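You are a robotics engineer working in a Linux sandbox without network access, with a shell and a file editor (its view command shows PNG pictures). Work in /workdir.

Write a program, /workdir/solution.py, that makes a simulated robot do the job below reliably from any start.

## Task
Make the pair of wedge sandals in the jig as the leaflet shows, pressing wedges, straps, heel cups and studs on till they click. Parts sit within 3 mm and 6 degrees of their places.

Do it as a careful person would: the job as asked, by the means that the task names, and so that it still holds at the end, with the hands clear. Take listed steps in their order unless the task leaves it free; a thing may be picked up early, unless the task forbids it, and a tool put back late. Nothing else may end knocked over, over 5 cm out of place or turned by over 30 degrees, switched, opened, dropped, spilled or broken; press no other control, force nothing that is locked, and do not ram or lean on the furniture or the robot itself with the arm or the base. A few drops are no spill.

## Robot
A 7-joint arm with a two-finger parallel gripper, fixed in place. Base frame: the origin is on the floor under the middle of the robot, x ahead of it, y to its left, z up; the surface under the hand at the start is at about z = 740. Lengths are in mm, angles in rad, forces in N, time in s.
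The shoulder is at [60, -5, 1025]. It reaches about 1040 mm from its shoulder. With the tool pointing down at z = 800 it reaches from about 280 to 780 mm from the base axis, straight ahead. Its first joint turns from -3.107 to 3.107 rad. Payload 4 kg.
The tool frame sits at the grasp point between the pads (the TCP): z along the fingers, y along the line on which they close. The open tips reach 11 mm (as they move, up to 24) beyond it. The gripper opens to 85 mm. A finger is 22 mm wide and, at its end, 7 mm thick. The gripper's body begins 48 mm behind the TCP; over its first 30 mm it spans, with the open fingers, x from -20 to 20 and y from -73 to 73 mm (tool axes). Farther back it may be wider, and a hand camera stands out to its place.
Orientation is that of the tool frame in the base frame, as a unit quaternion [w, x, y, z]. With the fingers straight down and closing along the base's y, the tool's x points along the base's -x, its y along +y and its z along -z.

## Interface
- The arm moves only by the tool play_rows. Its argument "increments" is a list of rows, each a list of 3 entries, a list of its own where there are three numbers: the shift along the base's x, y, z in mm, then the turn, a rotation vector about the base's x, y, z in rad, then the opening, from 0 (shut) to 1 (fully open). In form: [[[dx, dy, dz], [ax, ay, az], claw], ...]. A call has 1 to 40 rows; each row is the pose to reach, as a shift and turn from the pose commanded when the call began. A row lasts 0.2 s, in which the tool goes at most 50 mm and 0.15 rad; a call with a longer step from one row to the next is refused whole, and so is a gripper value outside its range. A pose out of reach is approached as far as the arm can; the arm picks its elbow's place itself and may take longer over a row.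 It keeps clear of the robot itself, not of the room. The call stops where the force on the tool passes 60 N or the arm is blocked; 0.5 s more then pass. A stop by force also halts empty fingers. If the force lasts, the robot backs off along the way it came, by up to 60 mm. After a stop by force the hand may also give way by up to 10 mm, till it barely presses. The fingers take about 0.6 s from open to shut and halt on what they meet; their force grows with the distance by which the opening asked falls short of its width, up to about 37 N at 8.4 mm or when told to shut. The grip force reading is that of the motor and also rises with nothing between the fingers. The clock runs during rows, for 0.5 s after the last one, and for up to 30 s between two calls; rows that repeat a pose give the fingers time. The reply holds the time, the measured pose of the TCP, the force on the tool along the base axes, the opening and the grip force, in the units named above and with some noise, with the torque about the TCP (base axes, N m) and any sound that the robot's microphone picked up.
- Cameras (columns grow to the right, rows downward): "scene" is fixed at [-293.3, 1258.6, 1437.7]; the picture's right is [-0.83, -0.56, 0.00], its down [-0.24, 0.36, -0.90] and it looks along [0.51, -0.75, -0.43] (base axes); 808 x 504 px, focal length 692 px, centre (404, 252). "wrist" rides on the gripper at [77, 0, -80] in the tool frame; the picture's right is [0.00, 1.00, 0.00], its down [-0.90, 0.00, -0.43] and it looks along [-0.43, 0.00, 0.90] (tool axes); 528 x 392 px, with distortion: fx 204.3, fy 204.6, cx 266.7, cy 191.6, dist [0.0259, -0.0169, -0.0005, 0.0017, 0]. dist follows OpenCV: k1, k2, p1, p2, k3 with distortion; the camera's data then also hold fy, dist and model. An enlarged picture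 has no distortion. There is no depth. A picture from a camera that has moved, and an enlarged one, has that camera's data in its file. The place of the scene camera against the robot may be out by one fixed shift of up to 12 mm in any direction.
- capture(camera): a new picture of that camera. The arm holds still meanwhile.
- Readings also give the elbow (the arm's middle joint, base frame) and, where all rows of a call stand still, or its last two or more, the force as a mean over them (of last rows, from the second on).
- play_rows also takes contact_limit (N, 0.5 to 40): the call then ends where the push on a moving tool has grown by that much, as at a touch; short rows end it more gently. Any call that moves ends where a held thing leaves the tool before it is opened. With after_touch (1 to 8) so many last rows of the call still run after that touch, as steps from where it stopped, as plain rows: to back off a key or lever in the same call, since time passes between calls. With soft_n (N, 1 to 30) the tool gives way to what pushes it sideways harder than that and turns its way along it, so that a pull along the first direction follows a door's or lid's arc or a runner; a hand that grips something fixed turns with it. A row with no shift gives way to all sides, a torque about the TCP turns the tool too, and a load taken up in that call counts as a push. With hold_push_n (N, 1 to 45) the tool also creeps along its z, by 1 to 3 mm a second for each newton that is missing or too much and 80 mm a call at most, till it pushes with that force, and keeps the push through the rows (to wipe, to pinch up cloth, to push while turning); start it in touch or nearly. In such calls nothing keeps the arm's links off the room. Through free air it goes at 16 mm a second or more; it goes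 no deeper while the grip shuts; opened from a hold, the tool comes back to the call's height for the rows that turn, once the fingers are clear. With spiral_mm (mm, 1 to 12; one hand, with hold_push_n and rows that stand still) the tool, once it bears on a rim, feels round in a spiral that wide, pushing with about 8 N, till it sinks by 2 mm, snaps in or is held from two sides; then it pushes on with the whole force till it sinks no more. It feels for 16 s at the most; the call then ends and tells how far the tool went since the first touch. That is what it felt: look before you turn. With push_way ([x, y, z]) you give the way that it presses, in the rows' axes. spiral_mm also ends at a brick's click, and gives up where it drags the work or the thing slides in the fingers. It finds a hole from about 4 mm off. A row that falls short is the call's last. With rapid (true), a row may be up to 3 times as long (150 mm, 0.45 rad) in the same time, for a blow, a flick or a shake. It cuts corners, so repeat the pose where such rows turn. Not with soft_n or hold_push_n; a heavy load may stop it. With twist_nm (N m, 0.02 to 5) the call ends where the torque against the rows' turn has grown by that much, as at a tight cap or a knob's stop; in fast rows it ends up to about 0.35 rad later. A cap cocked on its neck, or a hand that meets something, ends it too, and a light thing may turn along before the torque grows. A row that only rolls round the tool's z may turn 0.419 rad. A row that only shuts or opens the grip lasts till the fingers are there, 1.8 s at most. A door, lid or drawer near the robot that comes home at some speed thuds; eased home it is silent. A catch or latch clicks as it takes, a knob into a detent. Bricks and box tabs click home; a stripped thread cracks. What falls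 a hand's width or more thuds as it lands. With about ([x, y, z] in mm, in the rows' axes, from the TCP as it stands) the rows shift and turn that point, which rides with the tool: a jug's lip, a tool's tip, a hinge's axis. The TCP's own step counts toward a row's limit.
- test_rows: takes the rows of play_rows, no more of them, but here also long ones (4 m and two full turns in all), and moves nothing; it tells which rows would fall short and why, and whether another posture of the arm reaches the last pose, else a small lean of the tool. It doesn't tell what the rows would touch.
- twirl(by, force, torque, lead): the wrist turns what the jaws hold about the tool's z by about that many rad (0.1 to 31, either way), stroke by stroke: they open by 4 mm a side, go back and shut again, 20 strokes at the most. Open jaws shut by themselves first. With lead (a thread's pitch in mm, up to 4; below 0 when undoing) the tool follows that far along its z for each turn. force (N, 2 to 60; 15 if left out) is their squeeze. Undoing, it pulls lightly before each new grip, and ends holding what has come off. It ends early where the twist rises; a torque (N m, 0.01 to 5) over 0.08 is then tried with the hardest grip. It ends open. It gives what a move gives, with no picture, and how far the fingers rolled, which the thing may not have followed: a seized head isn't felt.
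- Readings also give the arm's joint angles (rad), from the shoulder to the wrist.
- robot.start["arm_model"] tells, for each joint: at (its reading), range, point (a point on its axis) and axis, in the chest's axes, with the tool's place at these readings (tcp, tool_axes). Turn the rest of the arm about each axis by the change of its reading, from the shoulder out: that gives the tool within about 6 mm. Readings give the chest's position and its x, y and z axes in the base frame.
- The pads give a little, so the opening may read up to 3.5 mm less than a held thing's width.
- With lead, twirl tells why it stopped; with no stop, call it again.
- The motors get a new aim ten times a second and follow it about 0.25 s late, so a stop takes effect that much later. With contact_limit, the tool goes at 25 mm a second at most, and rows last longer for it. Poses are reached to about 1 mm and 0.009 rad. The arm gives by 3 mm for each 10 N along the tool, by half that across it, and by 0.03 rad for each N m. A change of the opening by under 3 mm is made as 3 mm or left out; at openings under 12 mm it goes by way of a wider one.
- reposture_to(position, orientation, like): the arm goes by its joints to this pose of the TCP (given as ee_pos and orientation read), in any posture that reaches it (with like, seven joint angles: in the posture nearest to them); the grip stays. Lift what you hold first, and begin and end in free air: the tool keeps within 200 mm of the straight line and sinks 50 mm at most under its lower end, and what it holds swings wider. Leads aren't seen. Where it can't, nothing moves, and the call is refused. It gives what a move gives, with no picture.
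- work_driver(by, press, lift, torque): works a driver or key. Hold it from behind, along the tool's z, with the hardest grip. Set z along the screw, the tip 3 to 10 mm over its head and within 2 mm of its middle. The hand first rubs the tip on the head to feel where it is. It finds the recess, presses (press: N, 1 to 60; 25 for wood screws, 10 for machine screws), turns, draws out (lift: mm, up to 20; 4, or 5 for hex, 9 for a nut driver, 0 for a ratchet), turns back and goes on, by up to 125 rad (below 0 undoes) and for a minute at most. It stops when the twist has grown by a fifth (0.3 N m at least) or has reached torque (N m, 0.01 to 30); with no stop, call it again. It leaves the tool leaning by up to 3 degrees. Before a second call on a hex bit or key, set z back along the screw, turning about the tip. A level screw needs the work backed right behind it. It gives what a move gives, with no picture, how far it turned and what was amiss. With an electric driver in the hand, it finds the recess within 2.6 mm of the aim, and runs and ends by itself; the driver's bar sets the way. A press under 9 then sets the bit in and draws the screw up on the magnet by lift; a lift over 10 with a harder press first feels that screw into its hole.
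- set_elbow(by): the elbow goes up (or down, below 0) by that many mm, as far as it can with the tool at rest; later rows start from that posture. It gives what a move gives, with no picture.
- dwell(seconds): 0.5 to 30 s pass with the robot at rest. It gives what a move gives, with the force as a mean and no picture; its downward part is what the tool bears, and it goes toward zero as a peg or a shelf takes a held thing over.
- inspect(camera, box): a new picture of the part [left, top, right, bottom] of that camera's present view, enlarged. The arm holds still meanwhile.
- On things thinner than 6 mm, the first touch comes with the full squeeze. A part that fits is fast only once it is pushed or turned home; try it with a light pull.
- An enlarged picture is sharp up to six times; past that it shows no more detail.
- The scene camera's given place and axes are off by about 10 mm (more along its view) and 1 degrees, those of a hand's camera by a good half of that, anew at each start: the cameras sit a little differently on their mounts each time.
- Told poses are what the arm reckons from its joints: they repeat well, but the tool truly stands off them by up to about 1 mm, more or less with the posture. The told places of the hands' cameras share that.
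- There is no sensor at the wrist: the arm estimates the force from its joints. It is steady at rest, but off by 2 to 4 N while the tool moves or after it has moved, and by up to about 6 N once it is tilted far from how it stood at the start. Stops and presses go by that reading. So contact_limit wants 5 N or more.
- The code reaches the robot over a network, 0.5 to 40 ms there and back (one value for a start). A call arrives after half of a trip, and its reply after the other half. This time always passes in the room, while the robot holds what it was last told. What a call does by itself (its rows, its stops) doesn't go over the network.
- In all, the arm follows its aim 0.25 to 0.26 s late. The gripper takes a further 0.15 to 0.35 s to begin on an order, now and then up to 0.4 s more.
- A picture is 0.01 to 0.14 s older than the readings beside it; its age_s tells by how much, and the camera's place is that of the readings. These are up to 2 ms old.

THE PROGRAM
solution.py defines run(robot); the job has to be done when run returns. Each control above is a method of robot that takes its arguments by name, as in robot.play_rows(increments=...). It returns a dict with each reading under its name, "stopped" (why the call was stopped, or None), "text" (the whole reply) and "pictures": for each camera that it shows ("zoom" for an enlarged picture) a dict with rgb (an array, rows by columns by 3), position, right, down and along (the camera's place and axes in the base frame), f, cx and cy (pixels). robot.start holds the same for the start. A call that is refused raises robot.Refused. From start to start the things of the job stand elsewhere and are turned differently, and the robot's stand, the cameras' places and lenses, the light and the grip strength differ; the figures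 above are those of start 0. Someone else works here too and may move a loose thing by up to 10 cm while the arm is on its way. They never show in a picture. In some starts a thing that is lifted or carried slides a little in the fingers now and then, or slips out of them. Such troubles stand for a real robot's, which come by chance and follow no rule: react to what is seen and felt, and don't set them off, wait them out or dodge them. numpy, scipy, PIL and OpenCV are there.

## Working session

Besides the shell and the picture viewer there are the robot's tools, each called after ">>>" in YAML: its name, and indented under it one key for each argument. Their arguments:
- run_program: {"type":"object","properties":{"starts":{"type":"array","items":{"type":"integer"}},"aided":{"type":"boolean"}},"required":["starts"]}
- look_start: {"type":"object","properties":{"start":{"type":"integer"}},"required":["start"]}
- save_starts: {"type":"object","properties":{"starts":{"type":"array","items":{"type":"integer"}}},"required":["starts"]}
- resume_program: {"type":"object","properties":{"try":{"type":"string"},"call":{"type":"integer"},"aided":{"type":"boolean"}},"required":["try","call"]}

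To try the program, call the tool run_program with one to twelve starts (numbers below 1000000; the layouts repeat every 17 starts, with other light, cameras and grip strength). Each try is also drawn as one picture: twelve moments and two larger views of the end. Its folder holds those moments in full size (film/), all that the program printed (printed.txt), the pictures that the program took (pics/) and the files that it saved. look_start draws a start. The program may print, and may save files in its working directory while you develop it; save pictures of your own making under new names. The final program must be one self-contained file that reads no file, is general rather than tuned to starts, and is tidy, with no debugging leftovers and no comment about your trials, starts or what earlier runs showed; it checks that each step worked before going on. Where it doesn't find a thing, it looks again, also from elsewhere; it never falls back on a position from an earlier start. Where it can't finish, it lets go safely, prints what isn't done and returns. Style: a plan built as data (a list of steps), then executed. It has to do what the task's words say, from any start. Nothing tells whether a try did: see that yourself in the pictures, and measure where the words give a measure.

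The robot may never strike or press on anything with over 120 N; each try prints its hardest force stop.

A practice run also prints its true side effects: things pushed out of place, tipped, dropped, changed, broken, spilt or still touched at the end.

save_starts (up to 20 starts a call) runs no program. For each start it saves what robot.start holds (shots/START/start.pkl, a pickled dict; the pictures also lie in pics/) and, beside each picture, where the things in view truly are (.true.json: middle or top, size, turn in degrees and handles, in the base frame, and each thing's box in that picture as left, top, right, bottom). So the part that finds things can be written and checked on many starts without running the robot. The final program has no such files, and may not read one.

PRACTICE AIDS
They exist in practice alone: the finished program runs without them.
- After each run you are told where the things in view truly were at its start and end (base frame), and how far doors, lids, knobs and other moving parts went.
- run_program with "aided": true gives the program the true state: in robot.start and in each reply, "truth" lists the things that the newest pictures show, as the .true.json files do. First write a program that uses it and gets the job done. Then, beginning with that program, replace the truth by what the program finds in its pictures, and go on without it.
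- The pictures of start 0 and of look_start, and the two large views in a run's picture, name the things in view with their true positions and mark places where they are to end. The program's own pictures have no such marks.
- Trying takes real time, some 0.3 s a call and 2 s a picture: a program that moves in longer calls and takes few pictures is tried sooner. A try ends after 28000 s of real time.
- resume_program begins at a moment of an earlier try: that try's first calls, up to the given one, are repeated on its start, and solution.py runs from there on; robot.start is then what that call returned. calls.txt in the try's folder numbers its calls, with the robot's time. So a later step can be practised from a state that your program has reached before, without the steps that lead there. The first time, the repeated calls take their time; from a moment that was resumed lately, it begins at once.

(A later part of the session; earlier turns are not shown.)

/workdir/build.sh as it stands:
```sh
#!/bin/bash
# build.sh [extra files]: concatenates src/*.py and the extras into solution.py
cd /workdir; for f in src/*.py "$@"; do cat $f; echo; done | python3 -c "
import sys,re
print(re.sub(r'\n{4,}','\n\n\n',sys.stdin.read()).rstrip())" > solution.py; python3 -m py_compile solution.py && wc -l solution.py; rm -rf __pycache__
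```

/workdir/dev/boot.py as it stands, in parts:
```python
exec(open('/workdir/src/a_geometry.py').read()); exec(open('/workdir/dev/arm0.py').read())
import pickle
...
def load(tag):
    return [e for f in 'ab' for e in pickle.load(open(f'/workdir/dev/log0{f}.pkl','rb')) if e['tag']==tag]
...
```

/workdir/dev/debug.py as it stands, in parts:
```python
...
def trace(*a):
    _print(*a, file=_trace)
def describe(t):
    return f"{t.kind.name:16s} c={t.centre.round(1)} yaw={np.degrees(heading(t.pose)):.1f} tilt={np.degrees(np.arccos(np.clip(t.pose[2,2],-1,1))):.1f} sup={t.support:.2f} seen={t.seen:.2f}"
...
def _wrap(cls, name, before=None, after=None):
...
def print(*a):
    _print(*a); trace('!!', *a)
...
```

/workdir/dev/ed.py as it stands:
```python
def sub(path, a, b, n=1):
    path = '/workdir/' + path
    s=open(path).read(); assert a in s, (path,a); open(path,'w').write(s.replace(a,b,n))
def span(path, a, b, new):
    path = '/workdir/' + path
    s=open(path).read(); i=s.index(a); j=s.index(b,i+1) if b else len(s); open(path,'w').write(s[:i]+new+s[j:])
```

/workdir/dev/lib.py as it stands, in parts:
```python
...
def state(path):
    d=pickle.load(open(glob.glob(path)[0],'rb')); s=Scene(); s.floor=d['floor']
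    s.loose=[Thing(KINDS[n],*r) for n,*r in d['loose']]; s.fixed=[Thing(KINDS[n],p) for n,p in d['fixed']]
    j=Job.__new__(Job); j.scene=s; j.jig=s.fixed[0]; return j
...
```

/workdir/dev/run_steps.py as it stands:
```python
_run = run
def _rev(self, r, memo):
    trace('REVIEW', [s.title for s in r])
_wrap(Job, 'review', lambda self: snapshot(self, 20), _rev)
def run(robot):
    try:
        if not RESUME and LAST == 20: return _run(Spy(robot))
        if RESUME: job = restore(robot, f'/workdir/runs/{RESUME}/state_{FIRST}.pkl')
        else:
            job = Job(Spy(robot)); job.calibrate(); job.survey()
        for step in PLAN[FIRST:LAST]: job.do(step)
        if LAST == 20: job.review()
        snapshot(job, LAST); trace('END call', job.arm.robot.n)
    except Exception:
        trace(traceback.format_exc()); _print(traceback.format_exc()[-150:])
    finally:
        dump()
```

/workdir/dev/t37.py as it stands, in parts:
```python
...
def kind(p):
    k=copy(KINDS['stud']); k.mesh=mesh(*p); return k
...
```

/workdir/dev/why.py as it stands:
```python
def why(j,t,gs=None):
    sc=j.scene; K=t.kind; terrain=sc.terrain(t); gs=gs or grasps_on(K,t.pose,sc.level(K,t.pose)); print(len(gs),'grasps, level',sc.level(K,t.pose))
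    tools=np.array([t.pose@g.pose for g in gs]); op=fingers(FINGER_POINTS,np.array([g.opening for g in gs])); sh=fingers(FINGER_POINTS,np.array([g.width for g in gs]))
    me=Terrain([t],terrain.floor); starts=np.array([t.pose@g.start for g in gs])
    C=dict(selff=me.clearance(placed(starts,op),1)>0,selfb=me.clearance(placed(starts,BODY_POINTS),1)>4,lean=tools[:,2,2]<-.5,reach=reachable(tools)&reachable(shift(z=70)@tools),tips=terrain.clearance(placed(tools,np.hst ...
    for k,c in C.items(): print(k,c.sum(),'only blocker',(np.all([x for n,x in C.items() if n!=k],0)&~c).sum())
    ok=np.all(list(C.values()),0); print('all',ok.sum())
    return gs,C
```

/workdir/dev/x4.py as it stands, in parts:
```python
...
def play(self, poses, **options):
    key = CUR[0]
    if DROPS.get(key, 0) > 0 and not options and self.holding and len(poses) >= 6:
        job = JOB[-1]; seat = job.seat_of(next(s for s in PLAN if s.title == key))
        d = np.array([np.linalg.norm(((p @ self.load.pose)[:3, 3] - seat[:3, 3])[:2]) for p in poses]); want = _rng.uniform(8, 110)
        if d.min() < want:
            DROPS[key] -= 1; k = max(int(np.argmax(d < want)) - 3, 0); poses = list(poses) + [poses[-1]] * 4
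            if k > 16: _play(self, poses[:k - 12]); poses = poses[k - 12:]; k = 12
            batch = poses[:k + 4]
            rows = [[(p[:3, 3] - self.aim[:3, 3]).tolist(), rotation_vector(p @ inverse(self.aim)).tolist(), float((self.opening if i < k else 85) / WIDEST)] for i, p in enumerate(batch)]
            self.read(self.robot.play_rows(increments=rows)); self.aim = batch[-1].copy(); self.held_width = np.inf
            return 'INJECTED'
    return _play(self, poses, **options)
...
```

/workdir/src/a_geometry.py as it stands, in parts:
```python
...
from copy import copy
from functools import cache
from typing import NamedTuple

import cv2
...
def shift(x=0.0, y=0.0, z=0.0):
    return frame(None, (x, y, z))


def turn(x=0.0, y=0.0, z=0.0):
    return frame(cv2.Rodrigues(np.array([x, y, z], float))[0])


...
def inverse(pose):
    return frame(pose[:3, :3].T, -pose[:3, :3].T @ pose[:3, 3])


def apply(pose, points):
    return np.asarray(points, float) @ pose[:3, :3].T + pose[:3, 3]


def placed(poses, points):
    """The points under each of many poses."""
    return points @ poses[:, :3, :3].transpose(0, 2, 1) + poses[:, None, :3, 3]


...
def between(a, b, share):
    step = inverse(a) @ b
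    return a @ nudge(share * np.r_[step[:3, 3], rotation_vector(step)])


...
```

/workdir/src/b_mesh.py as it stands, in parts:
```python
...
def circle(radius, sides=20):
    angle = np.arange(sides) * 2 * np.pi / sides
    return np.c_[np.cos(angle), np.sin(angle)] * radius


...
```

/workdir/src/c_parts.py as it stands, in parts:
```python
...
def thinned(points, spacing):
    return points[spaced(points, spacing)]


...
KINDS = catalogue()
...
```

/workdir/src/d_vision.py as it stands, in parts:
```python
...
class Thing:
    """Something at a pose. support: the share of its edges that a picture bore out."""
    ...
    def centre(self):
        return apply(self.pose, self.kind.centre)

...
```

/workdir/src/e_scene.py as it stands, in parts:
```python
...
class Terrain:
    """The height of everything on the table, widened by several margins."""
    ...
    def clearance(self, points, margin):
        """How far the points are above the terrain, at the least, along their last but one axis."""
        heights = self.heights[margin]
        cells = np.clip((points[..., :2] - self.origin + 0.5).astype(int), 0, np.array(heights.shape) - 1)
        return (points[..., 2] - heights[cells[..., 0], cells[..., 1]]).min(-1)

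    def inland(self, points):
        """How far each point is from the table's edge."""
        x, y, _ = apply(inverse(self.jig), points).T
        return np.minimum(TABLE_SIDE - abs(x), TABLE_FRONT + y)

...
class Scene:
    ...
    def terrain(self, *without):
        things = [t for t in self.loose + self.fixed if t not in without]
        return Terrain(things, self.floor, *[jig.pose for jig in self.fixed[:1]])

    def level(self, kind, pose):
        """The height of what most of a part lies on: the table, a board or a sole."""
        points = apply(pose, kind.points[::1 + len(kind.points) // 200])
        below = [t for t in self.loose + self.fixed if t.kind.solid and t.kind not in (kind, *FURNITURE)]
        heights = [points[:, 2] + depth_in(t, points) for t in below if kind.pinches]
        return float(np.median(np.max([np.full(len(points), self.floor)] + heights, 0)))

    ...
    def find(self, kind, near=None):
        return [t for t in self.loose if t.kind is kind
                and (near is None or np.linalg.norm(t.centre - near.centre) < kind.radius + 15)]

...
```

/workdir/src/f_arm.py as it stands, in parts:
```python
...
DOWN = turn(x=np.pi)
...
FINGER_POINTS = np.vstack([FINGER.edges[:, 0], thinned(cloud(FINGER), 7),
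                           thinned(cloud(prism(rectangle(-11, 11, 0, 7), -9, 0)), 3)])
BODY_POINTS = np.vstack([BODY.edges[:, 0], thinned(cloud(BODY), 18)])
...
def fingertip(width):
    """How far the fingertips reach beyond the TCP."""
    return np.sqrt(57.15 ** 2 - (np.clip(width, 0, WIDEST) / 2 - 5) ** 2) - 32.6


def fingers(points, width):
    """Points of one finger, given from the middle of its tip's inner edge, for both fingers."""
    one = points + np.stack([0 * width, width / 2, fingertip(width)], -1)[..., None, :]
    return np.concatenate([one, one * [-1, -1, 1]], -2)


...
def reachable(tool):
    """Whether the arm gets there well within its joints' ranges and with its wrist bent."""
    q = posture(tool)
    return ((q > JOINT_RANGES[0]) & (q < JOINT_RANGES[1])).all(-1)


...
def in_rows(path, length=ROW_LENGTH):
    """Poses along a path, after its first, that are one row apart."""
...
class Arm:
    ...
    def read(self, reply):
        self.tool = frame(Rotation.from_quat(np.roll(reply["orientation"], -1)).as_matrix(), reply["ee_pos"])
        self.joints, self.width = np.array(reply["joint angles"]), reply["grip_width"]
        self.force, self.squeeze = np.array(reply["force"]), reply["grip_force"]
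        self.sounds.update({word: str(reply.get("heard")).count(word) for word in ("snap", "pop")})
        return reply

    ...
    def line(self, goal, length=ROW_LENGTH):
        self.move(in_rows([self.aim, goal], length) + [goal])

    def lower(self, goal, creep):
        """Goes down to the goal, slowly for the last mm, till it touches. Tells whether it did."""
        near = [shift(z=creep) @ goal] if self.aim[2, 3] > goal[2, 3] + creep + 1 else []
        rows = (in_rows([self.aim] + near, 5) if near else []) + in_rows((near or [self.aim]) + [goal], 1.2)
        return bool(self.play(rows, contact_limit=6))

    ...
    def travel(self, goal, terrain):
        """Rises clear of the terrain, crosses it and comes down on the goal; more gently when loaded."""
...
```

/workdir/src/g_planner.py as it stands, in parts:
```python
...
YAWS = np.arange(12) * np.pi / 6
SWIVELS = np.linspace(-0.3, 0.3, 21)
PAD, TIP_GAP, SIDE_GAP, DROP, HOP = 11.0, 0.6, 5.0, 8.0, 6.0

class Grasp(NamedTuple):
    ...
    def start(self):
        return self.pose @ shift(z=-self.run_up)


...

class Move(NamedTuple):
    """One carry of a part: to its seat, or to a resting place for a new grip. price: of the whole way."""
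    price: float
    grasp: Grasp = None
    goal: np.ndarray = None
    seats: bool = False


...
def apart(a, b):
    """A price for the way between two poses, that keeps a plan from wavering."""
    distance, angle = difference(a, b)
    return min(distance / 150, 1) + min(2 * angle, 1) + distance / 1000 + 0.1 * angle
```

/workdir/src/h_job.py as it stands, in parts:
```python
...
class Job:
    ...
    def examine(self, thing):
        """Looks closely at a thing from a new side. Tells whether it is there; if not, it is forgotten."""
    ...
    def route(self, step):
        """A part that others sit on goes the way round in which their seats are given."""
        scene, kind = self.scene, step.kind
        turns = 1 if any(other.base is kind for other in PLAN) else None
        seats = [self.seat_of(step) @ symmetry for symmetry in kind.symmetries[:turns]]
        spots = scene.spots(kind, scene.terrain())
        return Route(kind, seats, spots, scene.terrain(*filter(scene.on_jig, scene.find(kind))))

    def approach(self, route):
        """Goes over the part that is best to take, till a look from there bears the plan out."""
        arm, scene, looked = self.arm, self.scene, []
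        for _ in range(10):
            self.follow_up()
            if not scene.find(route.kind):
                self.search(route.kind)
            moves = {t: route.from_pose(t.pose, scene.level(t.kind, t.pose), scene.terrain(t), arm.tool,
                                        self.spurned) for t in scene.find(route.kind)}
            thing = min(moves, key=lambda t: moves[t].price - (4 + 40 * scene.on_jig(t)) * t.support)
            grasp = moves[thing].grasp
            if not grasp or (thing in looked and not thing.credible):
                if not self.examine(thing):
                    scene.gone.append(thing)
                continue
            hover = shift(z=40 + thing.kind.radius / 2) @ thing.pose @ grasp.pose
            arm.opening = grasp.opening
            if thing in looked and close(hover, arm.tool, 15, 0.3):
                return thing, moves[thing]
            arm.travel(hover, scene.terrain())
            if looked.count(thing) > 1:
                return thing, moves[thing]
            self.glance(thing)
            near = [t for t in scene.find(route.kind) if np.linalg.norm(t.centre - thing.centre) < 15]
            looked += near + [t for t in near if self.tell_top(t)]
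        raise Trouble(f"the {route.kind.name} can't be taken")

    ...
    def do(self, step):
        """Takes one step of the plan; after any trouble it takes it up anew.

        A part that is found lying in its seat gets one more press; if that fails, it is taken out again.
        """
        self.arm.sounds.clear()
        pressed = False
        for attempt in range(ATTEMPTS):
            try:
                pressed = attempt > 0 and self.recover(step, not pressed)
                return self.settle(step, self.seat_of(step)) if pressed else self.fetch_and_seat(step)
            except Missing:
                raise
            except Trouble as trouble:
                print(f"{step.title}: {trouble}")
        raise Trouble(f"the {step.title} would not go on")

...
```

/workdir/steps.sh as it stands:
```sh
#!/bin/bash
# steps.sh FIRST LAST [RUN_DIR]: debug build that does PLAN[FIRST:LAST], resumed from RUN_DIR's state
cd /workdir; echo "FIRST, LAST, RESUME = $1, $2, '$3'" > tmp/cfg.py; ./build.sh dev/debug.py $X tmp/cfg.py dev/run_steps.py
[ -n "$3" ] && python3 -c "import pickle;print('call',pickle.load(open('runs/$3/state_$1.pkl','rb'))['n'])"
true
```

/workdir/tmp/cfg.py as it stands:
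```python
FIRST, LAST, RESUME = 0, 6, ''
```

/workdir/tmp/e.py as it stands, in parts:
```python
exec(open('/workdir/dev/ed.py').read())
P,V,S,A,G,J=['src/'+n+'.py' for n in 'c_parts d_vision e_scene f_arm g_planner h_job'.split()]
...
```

```bash
cd /workdir && python3 - <<'E'
exec(open('dev/ed.py').read())
sub('src/g_planner.py','''class Move(NamedTuple):
    """One carry of a part''','''def crowding(points, way, terrain):
    """How hemmed in a thing's points would be after a shove this way; endless if something stops them."""
    steps = points + np.linspace(0, SHOVE, 4)[:, None, None] * way
    stuck = (terrain.clearance(steps[..., None, :], 1) < -2).mean(1)
    walls = -terrain.clearance(level(steps[-1, :, :2], points[:, 2].min())[:, None], 22)
    brink = max(100 - terrain.inland(steps[-1].mean(0)), 0)
    return np.inf if stuck.max() > stuck[0] + 0.02 else np.sqrt(walls.clip(0)).mean() + brink / 20


def shoves(thing, terrain):
    """Ways to push a thing along with the shut fingers: a price, and the tool's first and last pose."""
    points = apply(thing.pose, thinned(thing.kind.points, 1 + thing.kind.radius / 25))
    itself, tips = Terrain([thing], terrain.floor), fingers(FINGER_POINTS, np.float64(0))
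    hands = [turn(z=to) @ turn(y=lean) @ turn(z=yaw) @ DOWN @ shift(z=-fingertip(0))
             for lean in (0, 0.4, 0.8) for to in YAWS[::3 if lean else 12] for yaw in YAWS[::3]]
    hands = np.array([shift(z=-apply(hand, tips)[:, 2].min()) @ hand for hand in hands])
    for axes in (turn(z=bearing) for bearing in np.arange(24) * np.pi / 12):
        way, local = axes[:3, 0], apply(inverse(axes), points - thing.centre * [1, 1, 0])
        price = crowding(points, way, terrain)
        for aside, rise, back in product(np.linspace(-0.84, 0.84, 7), (2.5, 13), (10, 15, 21)):
            y, z = aside * abs(local[:, 1]).max(), local[:, 2].min() + rise
            lane = local[(abs(local[:, 1] - y) < 5) & (local[:, 2] > z + 2)]
            if len(lane) and price < np.inf:
                starts = shift(*thing.centre[:2]) @ axes @ shift(lane[:, 0].min() - back, y, z) @ hands
                stroke = shift(*(back - 7 + SHOVE) * way)
                starts = starts[itself.clearance(placed(starts, tips), 1) > 0]
                for step in (np.eye(4), between(np.eye(4), stroke, 0.5), stroke):
                    starts = starts[terrain.clearance(placed(step @ starts, tips), 1) > 0]
                    starts = starts[terrain.clearance(placed(step @ starts, BODY_POINTS), 8) > 5]
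                    starts = starts[reachable(step @ starts)] if len(starts) else starts
                effort = abs(y) / 200 + (rise + back) / 50
                yield from ((price + effort + start[2, 2], start, stroke @ start) for start in starts)


class Move(NamedTuple):
    """One carry of a part''')
sub('src/g_planner.py','PAD, TIP_GAP, SIDE_GAP, DROP, HOP = 11.0, 0.6, 5.0, 8.0, 6.0','PAD, TIP_GAP, SIDE_GAP, DROP, HOP, SHOVE = 11.0, 0.6, 5.0, 8.0, 6.0, 30.0')
sub('src/a_geometry.py','from functools import cache\n','from functools import cache\nfrom itertools import product\n')
E
grep -n "crowding" src/*.py
cat > dev/t59.py <<'E'
exec(open('/workdir/dev/lib.py').read()); exec(open('/workdir/dev/why.py').read())
ims=[]
for run,st,vi,name in (('048_start77',0,22,'left outsole'),('048_start82',0,22,'left outsole'),('048_start81',2,52,'left midsole'),('048_start80',1,35,'right outsole'),('046_start57',19,199,'stud')):
    j=state(f'runs/{run}/state_{st}.pkl'); sc=j.scene; K=KINDS[name]; e=pickle.load(open(f'runs/{run}/log.pkl','rb'))[vi]
    t=[Thing(K,p,s) for n,p,s in e['fits'] if n==name][0]; sc.loose=[x for x in sc.loose if x.kind is not K]+[t]; t0=time.time()
    opts=list(shoves(t,sc.terrain(t))); p,a,b=min(opts,key=lambda o:o[0]); print(run,len(opts),round(time.time()-t0,1),round(p,2),a[:3,3],b[:3,3]-a[:3,3],a[:3,2],a[:3,1])
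    T=sc.terrain(); im=cv2.applyColorMap((np.sqrt(((T.heights[1]-T.floor)/120).clip(0,1))*255).astype(np.uint8),cv2.COLORMAP_JET)
    for P,c in ((a,(255,255,255)),(b,(0,0,255))):
        f=apply(P,fingers(FINGER_POINTS,np.float64(0))); f=f[f[:,2]<f[:,2].min()+8]
        for q in f: cv2.circle(im,tuple((q[:2]-T.origin).astype(int)[::-1].tolist()),1,c,-1)
    im=cv2.copyMakeBorder(im,200,200,200,200,0); c=(t.centre[:2]-T.origin).astype(int)+200
    ims.append(np.ascontiguousarray(im[c[0]-190:c[0]+190,c[1]-150:c[1]+150][::-1,::-1]))
cv2.imwrite('tmp/a.png',np.hstack(ims))
E
python3 dev/t59.py
```

```text
src/g_planner.py:100:            crowding = (3 * (terrain.clearance(tips, 4) < 0) + (terrain.clearance(tips, 8) < 0)
src/g_planner.py:104:            row[chosen] = np.where(clear, crowding + strain + 2 * lean ** 2, np.inf)
src/g_planner.py:108:def crowding(points, way, terrain):
src/g_planner.py:126:        price = crowding(points, way, terrain)
048_start77 1957 1.0 -0.35 [458.36 253.07 776.95] [ 0. 33.  0.] [ 0.  0. -1.] [0. 1. 0.]
048_start82 1612 1.0 -0.22 [411.43 198.45 777.31] [-8.54 31.88  0.  ] [ 0. -0. -1.] [ 0.26 -0.97  0.  ]
048_start81 133 0.5 0.43 [370.8  477.36 768.95] [-31.88   8.54   0.  ] [-0.38  0.1  -0.92] [-0.26 -0.97  0.  ]
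048_start80 1696 0.9 -0.29 [ 475.74 -150.    776.74] [  0. -33.   0.] [-0. -0. -1.] [-0. -1.  0.]
046_start57 4 0.5 5.95 [394.35 513.77 777.41] [ 19.   -32.91   0.  ] [-0.34 -0.19 -0.92] [ 0.8   0.46 -0.39]
```

View /workdir/tmp/a.png

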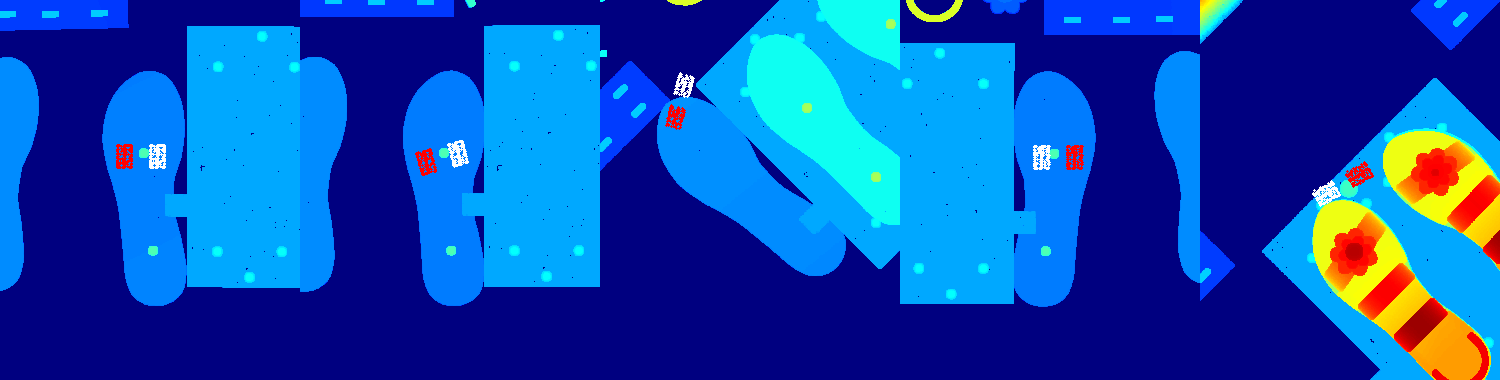

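```bash
cd /workdir && python3 - <<'E'
exec(open('dev/ed.py').read())
sub('src/g_planner.py','def crowding(points, way, terrain):','def hemming(points, way, terrain):')
sub('src/g_planner.py','price = crowding(points, way, terrain)','price = hemming(points, way, terrain)')
sub('src/h_job.py','''    def approach(self, route):
        """Goes over the part that is best to take, till a look from there bears the plan out."""
        arm, scene, looked = self.arm, self.scene, []
''','''    def shove(self, thing):
        """Nudges a part that the fingers can't get round out into the open, if there is a way."""
        arm, ways, self.spurned = self.arm, list(shoves(thing, self.scene.terrain(thing))), []
        if ways:
            _, start, end = min(ways, key=lambda way: way[0] + 0.1 * apart(arm.tool, way[1]))
            arm.opening = 0
            arm.travel(shift(z=45) @ start, self.scene.terrain())
            if not arm.lower(start, 4):
                arm.play(in_rows([start, end], 5), contact_limit=8)
                arm.line(between(arm.aim, start, 0.2))
            arm.line(shift(z=60) @ arm.aim, 15)
            arm.opening = 70

    def approach(self, route):
        """Goes over the part that is best to take, till a look from there bears the plan out."""
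        arm, scene, looked, examined = self.arm, self.scene, [], []
''')
sub('src/h_job.py','''            if not grasp or (thing in looked and not thing.credible):
                if not self.examine(thing):
                    scene.gone.append(thing)
                continue
''','''            hemmed_in = not grasp or len(self.spurned) > 1
            if hemmed_in and thing in examined:
                self.shove(thing)
            if hemmed_in or (thing in looked and not thing.credible):
                if not self.examine(thing):
                    scene.gone.append(thing)
                examined += scene.find(route.kind, near=thing)
                continue
''')
sub('src/h_job.py','''        pressed = False
        for attempt''','''        pressed, self.spurned = False, []
        for attempt''')
sub('src/h_job.py','except Trouble as trouble:\n                print(f"{step.title}','except (Trouble, self.arm.robot.Refused) as trouble:\n                print(f"{step.title}')
sub('dev/x4.py','if k > 16: _play(self, poses[:k - 12]); poses = poses[k - 12:]; k = 12','''if k > 16:
                s = _play(self, poses[:k - 12]); poses = poses[k - 12:]; k = 12
                if s: return s''')
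E
cat >> dev/debug.py <<'E'
_wrap(Job, 'shove', lambda self, t: trace('  TOUCH SHOVE', describe(t)))
E
grep -n "INJECTED" -B2 -A6 runs/048_start77/trace.txt | head -14 | cut -c1-200; grep -n "INJECTED" -B2 runs/048_start82/trace.txt | cut -c1-100;  grep -n "left midsole: INJECTED" -B2 runs/048_start81/trace.txt | cut -c1-100; cat dev/run_x.py
```

```text
75-   #39 98.8s play[4] d=[ 0.  0. 25.]  p=[374.8, 280.0, 785.4] F=[-0.8, -0.2, -0.7] w=33.1/15   
76-   #40 100.9s play[7] d=[ 28.2 -94.6  35.9]  p=[402.4, 184.5, 821.7] F=[-0.1, 0.5, -0.9] w=85.0/0   
77:!! left outsole: INJECTED
78-   #41 102.0s play[1] d=[0. 0. 0.]  p=[402.7, 184.4, 821.6] F=[0.1, 0.3, -0.8] w=68.2/0   
79-   #42 103.9s play[7] d=[ 0.   0.  87.9]  p=[402.7, 184.8, 908.9] F=[-0.3, 0.7, -0.7] w=68.2/0   
80-   #43 105.4s play[4] d=[ 10.1 -45.9  18.4]  p=[413.3, 139.2, 927.3] F=[0.4, -0.2, -0.3] w=71.4/0   
81-   #44 view 18 f=370
82-  SEEN [0. 0. 0.] [0. 0. 0.] mis=0.0 sup=0.00
83-   #45 108.5s play[4] d=[-18.2  32.9  54.2]  p=[395.1, 171.0, 981.6] F=[0.7, -1.2, -0.2] w=71.4/0   
69-   #39 95.9s play[4] d=[ 0.  0. 25.]  p=[340.9, 243.4, 786.5] F=[-0.2, -0.7, 0.4] w=31.7/19   
70-   #40 97.9s play[7] d=[ 37.8 -85.4  36.2]  p=[378.6, 158.3, 823.4] F=[0.2, -0.8, 1.2] w=85.1/0  
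71:!! left outsole: INJECTED
214-   #137 264.3s play[4] d=[ 0.  0. 25.]  p=[114.9, 503.2, 787.5] F=[0.0, -1.2, -1.1] w=46.7/24   
215-   #138 267.5s play[13] d=[ 174.1 -162.9   34.4]  p=[288.7, 339.8, 822.1] F=[-0.9, -1.6, 0.3] w=
216:!! left midsole: INJECTED
# fake seats on the bare jig
def run(robot):
    global PLAN
    try:
        job = Job(Spy(robot)); job.calibrate(); job.survey()
        names = eval(open('/workdir/tmp/names.txt').read())
        PLAN = [Step(f'{i} {n}', KINDS[n], KINDS['jig'], shift(-62 + 124 * (i % 2), -85 + 60 * (i // 2), 0), 5, False) for i, n in enumerate(names)]
        for step in PLAN:
            try:
                job.do(step); t = job.scene.fixed[-1]
                for side in ([0, -0.7, 0.7],):
                    job.face(t, apply(frame(job.jig.pose[:3, :3]), side)); job.arm.view(t.kind.outline(t.pose, 8)).entry['fits'].append((t.kind.name, t.pose, 0)); trace('FINAL')
            except Trouble as t:
                print('FAILED', t); job.withdraw()
    except Exception:
        trace(traceback.format_exc()); _print(traceback.format_exc()[-150:])
    finally:
        dump()
```

```bash
cd /workdir; sed -n 216,226p runs/048_start81/trace.txt | cut -c1-120; ./steps.sh 2 3 048_start81
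```

```text
!! left midsole: INJECTED
   #139 268.6s play[1] d=[0. 0. 0.]  p=[289.0, 339.6, 821.0] F=[-1.7, -1.1, -0.1] w=64.5/0   
   #140 270.6s play[7] d=[ 0.   0.  88.9]  p=[288.8, 340.1, 910.2] F=[-1.0, -1.5, -0.9] w=64.5/0   
   #141 271.6s play[2] d=[  1.2 -39.   13.2]  p=[289.6, 301.2, 923.8] F=[-0.4, -0.3, -0.3] w=70.5/0   
   #142 view 48 f=359
  SEEN [0. 0. 0.] [0. 0. 0.] mis=0.0 sup=0.00
   #143 273.6s play[3] d=[-19.9  13.5  55.5]  p=[269.8, 314.7, 978.7] F=[-0.5, -1.5, -0.7] w=70.5/0   
   #144 view 49 f=334
      + left midsole     c=[260.2 412.  744.3] yaw=-39.4 tilt=0.0 sup=0.78 seen=0.93
   #145 279.5s play[18] d=[-30.6  54.7 -47.2]  p=[239.8, 368.9, 931.8] F=[-0.5, -0.3, -0.7] w=70.5/0 q=[ 0.3  0.6 -1.4  
   #146 view 50 f=371
2329 solution.py
call 129
```

>>> resume_program:
  try: "048_start81"
  call: 143

```text
start 81: the program ran to its end; ended at 332 s after 30 calls; force stops 0; side effects: none; picture: runs/049_start81/film.png
truly, at the start (base frame, mm): left outsole middle [221.0, 432.0, 752.0], turned -43.0 degrees; left midsole middle [132.0, 514.0, 744.0], turned -45.0 degrees; large flower middle [353.0, 782.0, 743.0], turned 11.0 degrees; small flower middle [343.0, 687.0, 743.0], turned 6.0 degrees; right outsole middle [489.0, 123.0, 752.0], turned -46.0 degrees; right midsole middle [572.0, 64.0, 744.0], turned -45.0 degrees; large flower middle [578.0, 346.0, 743.0], turned -42.0 degrees; small flower middle [671.0, 357.0, 743.0], turned -96.0 degrees; left cork wedge middle [22.0, 586.0, 758.0], turned 141.0 degrees; left toe strap middle [152.0, 709.0, 756.0], turned -62.0 degrees; narrow strap middle [423.0, 587.0, 749.0], turned -178.0 degrees; instep strap middle [258.0, 644.0, 755.0], turned 87.0 degrees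; heel cup middle [465.0, 476.0, 761.0], turned -77.0 degrees; flower stud middle [538.0, 274.0, 746.0], turned -134.0 degrees; right cork wedge middle [695.0, -59.0, 758.0], turned -91.0 degrees; right toe strap middle [651.0, 238.0, 761.0], turned 15.0 degrees
truly, at the end (base frame, mm): left outsole middle [318.0, 329.0, 762.0], turned -45.0 degrees; left midsole middle [318.0, 329.0, 762.0], turned -45.0 degrees; large flower middle [353.0, 782.0, 743.0], turned 11.0 degrees; small flower middle [343.0, 687.0, 743.0], turned 6.0 degrees; right outsole middle [399.0, 248.0, 762.0], turned -45.0 degrees; right midsole middle [572.0, 64.0, 744.0], turned -45.0 degrees; large flower middle [578.0, 346.0, 743.0], turned -42.0 degrees; left cork wedge middle [22.0, 586.0, 758.0], turned 141.0 degrees; left toe strap middle [152.0, 709.0, 756.0], turned -62.0 degrees; narrow strap middle [423.0, 587.0, 749.0], turned -178.0 degrees; instep strap middle [258.0, 644.0, 755.0], turned 87.0 degrees; heel cup middle [465.0, 476.0, 761.0], turned -77.0 degrees; flower stud middle [538.0, 274.0, 746.0], turned -134.0 degrees; right cork wedge middle [695.0, -59.0, 758.0], turned -91.0 degrees; instep strap middle [589.0, 467.0, 750.0], turned 48.0 degrees; heel cup middle [509.0, 399.0, 761.0], turned -40.0 degrees
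```

```bash
cd /workdir && cut -c1-200 runs/049_start81/trace.txt | head -50; ./steps.sh 0 1 048_start77
```

```text
STEP 2 left midsole call=129 t=0 cpu=1
   #130 276.3s play[7] d=[-155.4  188.1 -118.8]  p=[114.5, 502.8, 859.9] F=[-0.9, -1.5, 0.3] w=64.5/0   
   #131 view 0 f=287
      + left midsole     c=[260.  412.1 744.1] yaw=-39.4 tilt=0.1 sup=0.82 seen=0.68
      - left midsole     c=[132.2 513.6 744.3] yaw=-44.6 tilt=0.1 sup=0.00 seen=0.83
   #132 282.8s play[14] d=[187.4 -90.5  73.4]  p=[302.4, 412.4, 934.1] F=[0.0, -2.6, -0.7] w=64.5/0 q=[ 0.5  0.6 -0.6  1.5 -0.   1.1 -1.8]  
   #133 view 1 f=372
   #134 289.0s play[14] d=[-58.5 -11.6 -73.5]  p=[243.7, 400.8, 860.1] F=[-0.5, -2.0, 0.5] w=59.1/0 q=[ 0.6  0.7 -0.9  1.8  0.6  0.9 -0.8]  
   #135 view 2 f=284
  TOUCH SHOVE left midsole     c=[260.4 412.1 744.3] yaw=-39.4 tilt=0.1 sup=0.91 seen=0.97
   #136 295.0s play[12] d=[126.9  75.3 -45.9]  p=[371.1, 476.0, 814.2] F=[-0.5, -1.8, 0.8] w=0.0/35 q=[ 0.5  1.1 -0.7  1.1  0.2  1.2 -1.3]  
   #137 298.1s play[13] d=[ -0.1   0.  -45. ] {'contact_limit': 6} p=[370.2, 475.5, 769.4] F=[0.1, -0.9, 0.3] w=0.0/35   
   #138 300.1s play[7] d=[-31.8   8.7  -0.1] {'contact_limit': 8} p=[338.2, 484.6, 769.8] F=[0.7, -1.9, 1.9] w=0.0/35   
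   #139 301.0s play[2] d=[ 6.4 -1.7 -0. ]  p=[345.2, 482.5, 769.1] F=[0.5, -1.6, 0.0] w=0.0/35   
   #140 302.5s play[5] d=[ 0.  0. 60.]  p=[344.5, 482.6, 829.4] F=[0.2, -2.1, 0.0] w=0.0/35   
   #141 305.5s play[10] d=[-211.1  -25.6   54.5]  p=[134.1, 457.5, 883.9] F=[-1.6, 0.4, 0.2] w=69.9/0 q=[ 1.5  0.8 -0.4  1.5  0.7  1.4 -2. ]  
   #142 view 3 f=318
      + left midsole     c=[244.6 409.1 744.3] yaw=-33.2 tilt=0.0 sup=0.77 seen=0.97
      - left midsole     c=[260.4 412.1 744.3] yaw=-39.4 tilt=0.1 sup=0.11 seen=0.97
   #143 310.2s play[10] d=[ 95.5 -62.1 -23.9]  p=[228.9, 395.3, 860.1] F=[-0.6, -0.5, 0.5] w=64.0/0 q=[ 0.6  0.7 -0.8  1.8  0.6  0.9 -0.8]  
   #144 view 4 f=284
  PICK left midsole     c=[244.  409.4 744.3] yaw=-33.1 tilt=0.1 sup=0.90 seen=0.95 w=54.1 lean=0 goal=[228.79 395.39 761.52]
   #145 313.1s play[5] d=[ -0.5   0.2 -79.3]  p=[228.4, 395.1, 780.1] F=[-0.2, -1.3, -0.8] w=64.0/0   
   #146 view 5 f=249
   #147 315.8s play[10] d=[  0.1   0.1 -26.8] {'contact_limit': 6} p=[228.8, 395.3, 758.0] F=[0.0, -1.3, 0.7] w=64.0/0  stopped in row 10: the force on the tool changed by as much  
   #148 316.7s play[2] d=[-0.   0.   3.8]  p=[229.5, 395.6, 761.8] F=[0.2, -1.1, -0.8] w=64.0/0   
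   #149 318.5s play[1] d=[0. 0. 0.]  p=[229.4, 395.8, 763.2] F=[-0.6, -1.5, 2.2] w=46.7/24   
   #150 319.8s play[4] d=[ 0.  0. 25.]  p=[229.1, 395.3, 787.1] F=[-0.7, -0.8, -2.2] w=46.7/24   
   #151 322.6s play[11] d=[ 71.4 -77.1  29.6]  p=[300.5, 318.4, 816.3] F=[-1.4, -1.5, -0.7] w=46.7/23 q=[ 0.4  0.7 -0.8  2.   0.7  0.8 -0.8]  
   #152 view 6 f=230
      load sup=0.82 moved [0.   0.25 0.68] [-0.2 -0.1 -0. ]
   #153 323.9s play[3] d=[ -0.2   0.1 -11.3]  p=[300.2, 318.1, 805.4] F=[-1.6, -0.9, -0.1] w=46.7/23   
   #154 view 7 f=231
      load sup=0.82 moved [-0.02 -0.04 -0.02] [-0.4  0.   0. ]
      levelfit left outsole sup=0.00 seen=0.00 off=0.0
      base [0. 0. 0.] [0. 0. 0.]
   #155 325.1s play[3] d=[ 0.2 -0.1 -3. ]  p=[300.3, 318.1, 801.7] F=[-2.1, -0.9, -0.4] w=46.7/23   
  AIMED goal=[300.42 318.3  782.42] off [-0.12 -0.2  19.28] [-0.15 -0.09  0.02]
   #156 329.6s play[20] d=[  0.    0.  -22.9] {'contact_limit': 6} p=[300.1, 318.1, 780.2] F=[0.2, -1.8, 3.0] w=54.8/44   
   #157 330.7s play[1] d=[0. 0. 0.]  p=[300.4, 318.1, 779.1] F=[0.2, -1.8, 0.1] w=64.5/0   
   #158 332.0s play[4] d=[ 0.  0. 45.]  p=[300.4, 318.7, 823.9] F=[0.3, -0.5, -0.2] w=64.5/0   
   #159 view 8 f=265
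  SEEN [ 0.4   0.68 -0.84] [-0.22 -0.32  0.01] mis=1.4 sup=0.89
END call 159
2329 solution.py
call 31
```

>>> resume_program:
  try: "048_start77"
  call: 45

```text
start 77: the program ran to its end; ended at 169 s after 30 calls; force stops 0; side effects: none; picture: runs/050_start77/film.png
truly, at the start (base frame, mm): left outsole middle [427.0, 285.0, 752.0], turned -81.0 degrees; left midsole middle [441.0, 414.0, 744.0], turned -91.0 degrees; large flower middle [702.0, 520.0, 743.0], turned 180.0 degrees; small flower middle [737.0, 16.0, 743.0], turned 82.0 degrees; right outsole middle [429.0, -85.0, 752.0], turned -94.0 degrees; right midsole middle [441.0, -211.0, 744.0], turned -89.0 degrees; large flower middle [640.0, -13.0, 743.0], turned -90.0 degrees; small flower middle [657.0, 140.0, 743.0], turned 62.0 degrees; left cork wedge middle [427.0, 600.0, 758.0], turned -40.0 degrees; left toe strap middle [623.0, 614.0, 753.0], turned 130.0 degrees; narrow strap middle [682.0, 224.0, 749.0], turned 123.0 degrees; instep strap middle [821.0, 393.0, 750.0], turned -120.0 degrees; heel cup middle [715.0, -174.0, 761.0], turned 43.0 degrees; flower stud middle [693.0, 286.0, 746.0], turned -55.0 degrees; right cork wedge middle [425.0, -396.0, 758.0], turned -11.0 degrees; right toe strap middle [552.0, -405.0, 751.0], turned -99.0 degrees
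truly, at the end (base frame, mm): left outsole middle [457.0, 157.0, 762.0], turned -90.0 degrees; left midsole middle [441.0, 414.0, 744.0], turned -91.0 degrees; large flower middle [702.0, 520.0, 743.0], turned 180.0 degrees; small flower middle [737.0, 16.0, 743.0], turned 82.0 degrees; right outsole middle [429.0, -85.0, 752.0], turned -94.0 degrees; right midsole middle [441.0, -211.0, 744.0], turned -89.0 degrees; small flower middle [657.0, 140.0, 743.0], turned 62.0 degrees; left cork wedge middle [427.0, 600.0, 758.0], turned -40.0 degrees; left toe strap middle [623.0, 614.0, 753.0], turned 130.0 degrees; narrow strap middle [682.0, 224.0, 749.0], turned 123.0 degrees; instep strap middle [821.0, 393.0, 750.0], turned -120.0 degrees; heel cup middle [715.0, -174.0, 761.0], turned 43.0 degrees; right cork wedge middle [425.0, -396.0, 758.0], turned -11.0 degrees; right toe strap middle [552.0, -405.0, 751.0], turned -99.0 degrees; narrow strap middle [652.0, -17.0, 754.0], turned -105.0 degrees; instep strap middle [645.0, -326.0, 753.0], turned -3.0 degrees
```

```bash
cd /workdir && ls && cat build.sh && cat steps.sh && wc -l src/*.py && ls bak runs | tail -60
```

```text
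bak
build.sh
dev
dev_base.py
ev.sh
f.sh
kin.py
mont.py
pics
runs
shots
solution.py
src
start0
steps.sh
tmp
tr.sh
tv.sh
#!/bin/bash
# build.sh [extra files]: concatenates src/*.py and the extras into solution.py
cd /workdir; for f in src/*.py "$@"; do cat $f; echo; done | python3 -c "
import sys,re
print(re.sub(r'\n{4,}','\n\n\n',sys.stdin.read()).rstrip())" > solution.py; python3 -m py_compile solution.py && wc -l solution.py; rm -rf __pycache__
#!/bin/bash
# steps.sh FIRST LAST [RUN_DIR]: debug build that does PLAN[FIRST:LAST], resumed from RUN_DIR's state
cd /workdir; echo "FIRST, LAST, RESUME = $1, $2, '$3'" > tmp/cfg.py; ./build.sh dev/debug.py $X tmp/cfg.py dev/run_steps.py
[ -n "$3" ] && python3 -c "import pickle;print('call',pickle.load(open('runs/$3/state_$1.pkl','rb'))['n'])"
true
   101 src/a_geometry.py
   116 src/b_mesh.py
   342 src/c_parts.py
   294 src/d_vision.py
   325 src/e_scene.py
   250 src/f_arm.py
   262 src/g_planner.py
   515 src/h_job.py
  2205 total
042_start21
042_start25
042_start26
042_start27
042_start28
042_start29
043_start31
043_start32
043_start33
043_start34
043_start35
043_start36
043_start37
043_start38
044_start39
044_start40
044_start41
044_start42
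044_start43
044_start44
044_start45
044_start46
045_start47
045_start48
045_start49
045_start50
045_start51
045_start52
045_start53
045_start54
046_start55
046_start56
046_start57
046_start58
046_start59
046_start60
046_start61
046_start62
047_start63
047_start64
047_start65
047_start66
047_start67
047_start68
047_start69
047_start70
047_start71
047_start72
047_start73
047_start74
048_start75
048_start76
048_start77
048_start78
048_start79
048_start80
048_start81
048_start82
049_start81
050_start77
```

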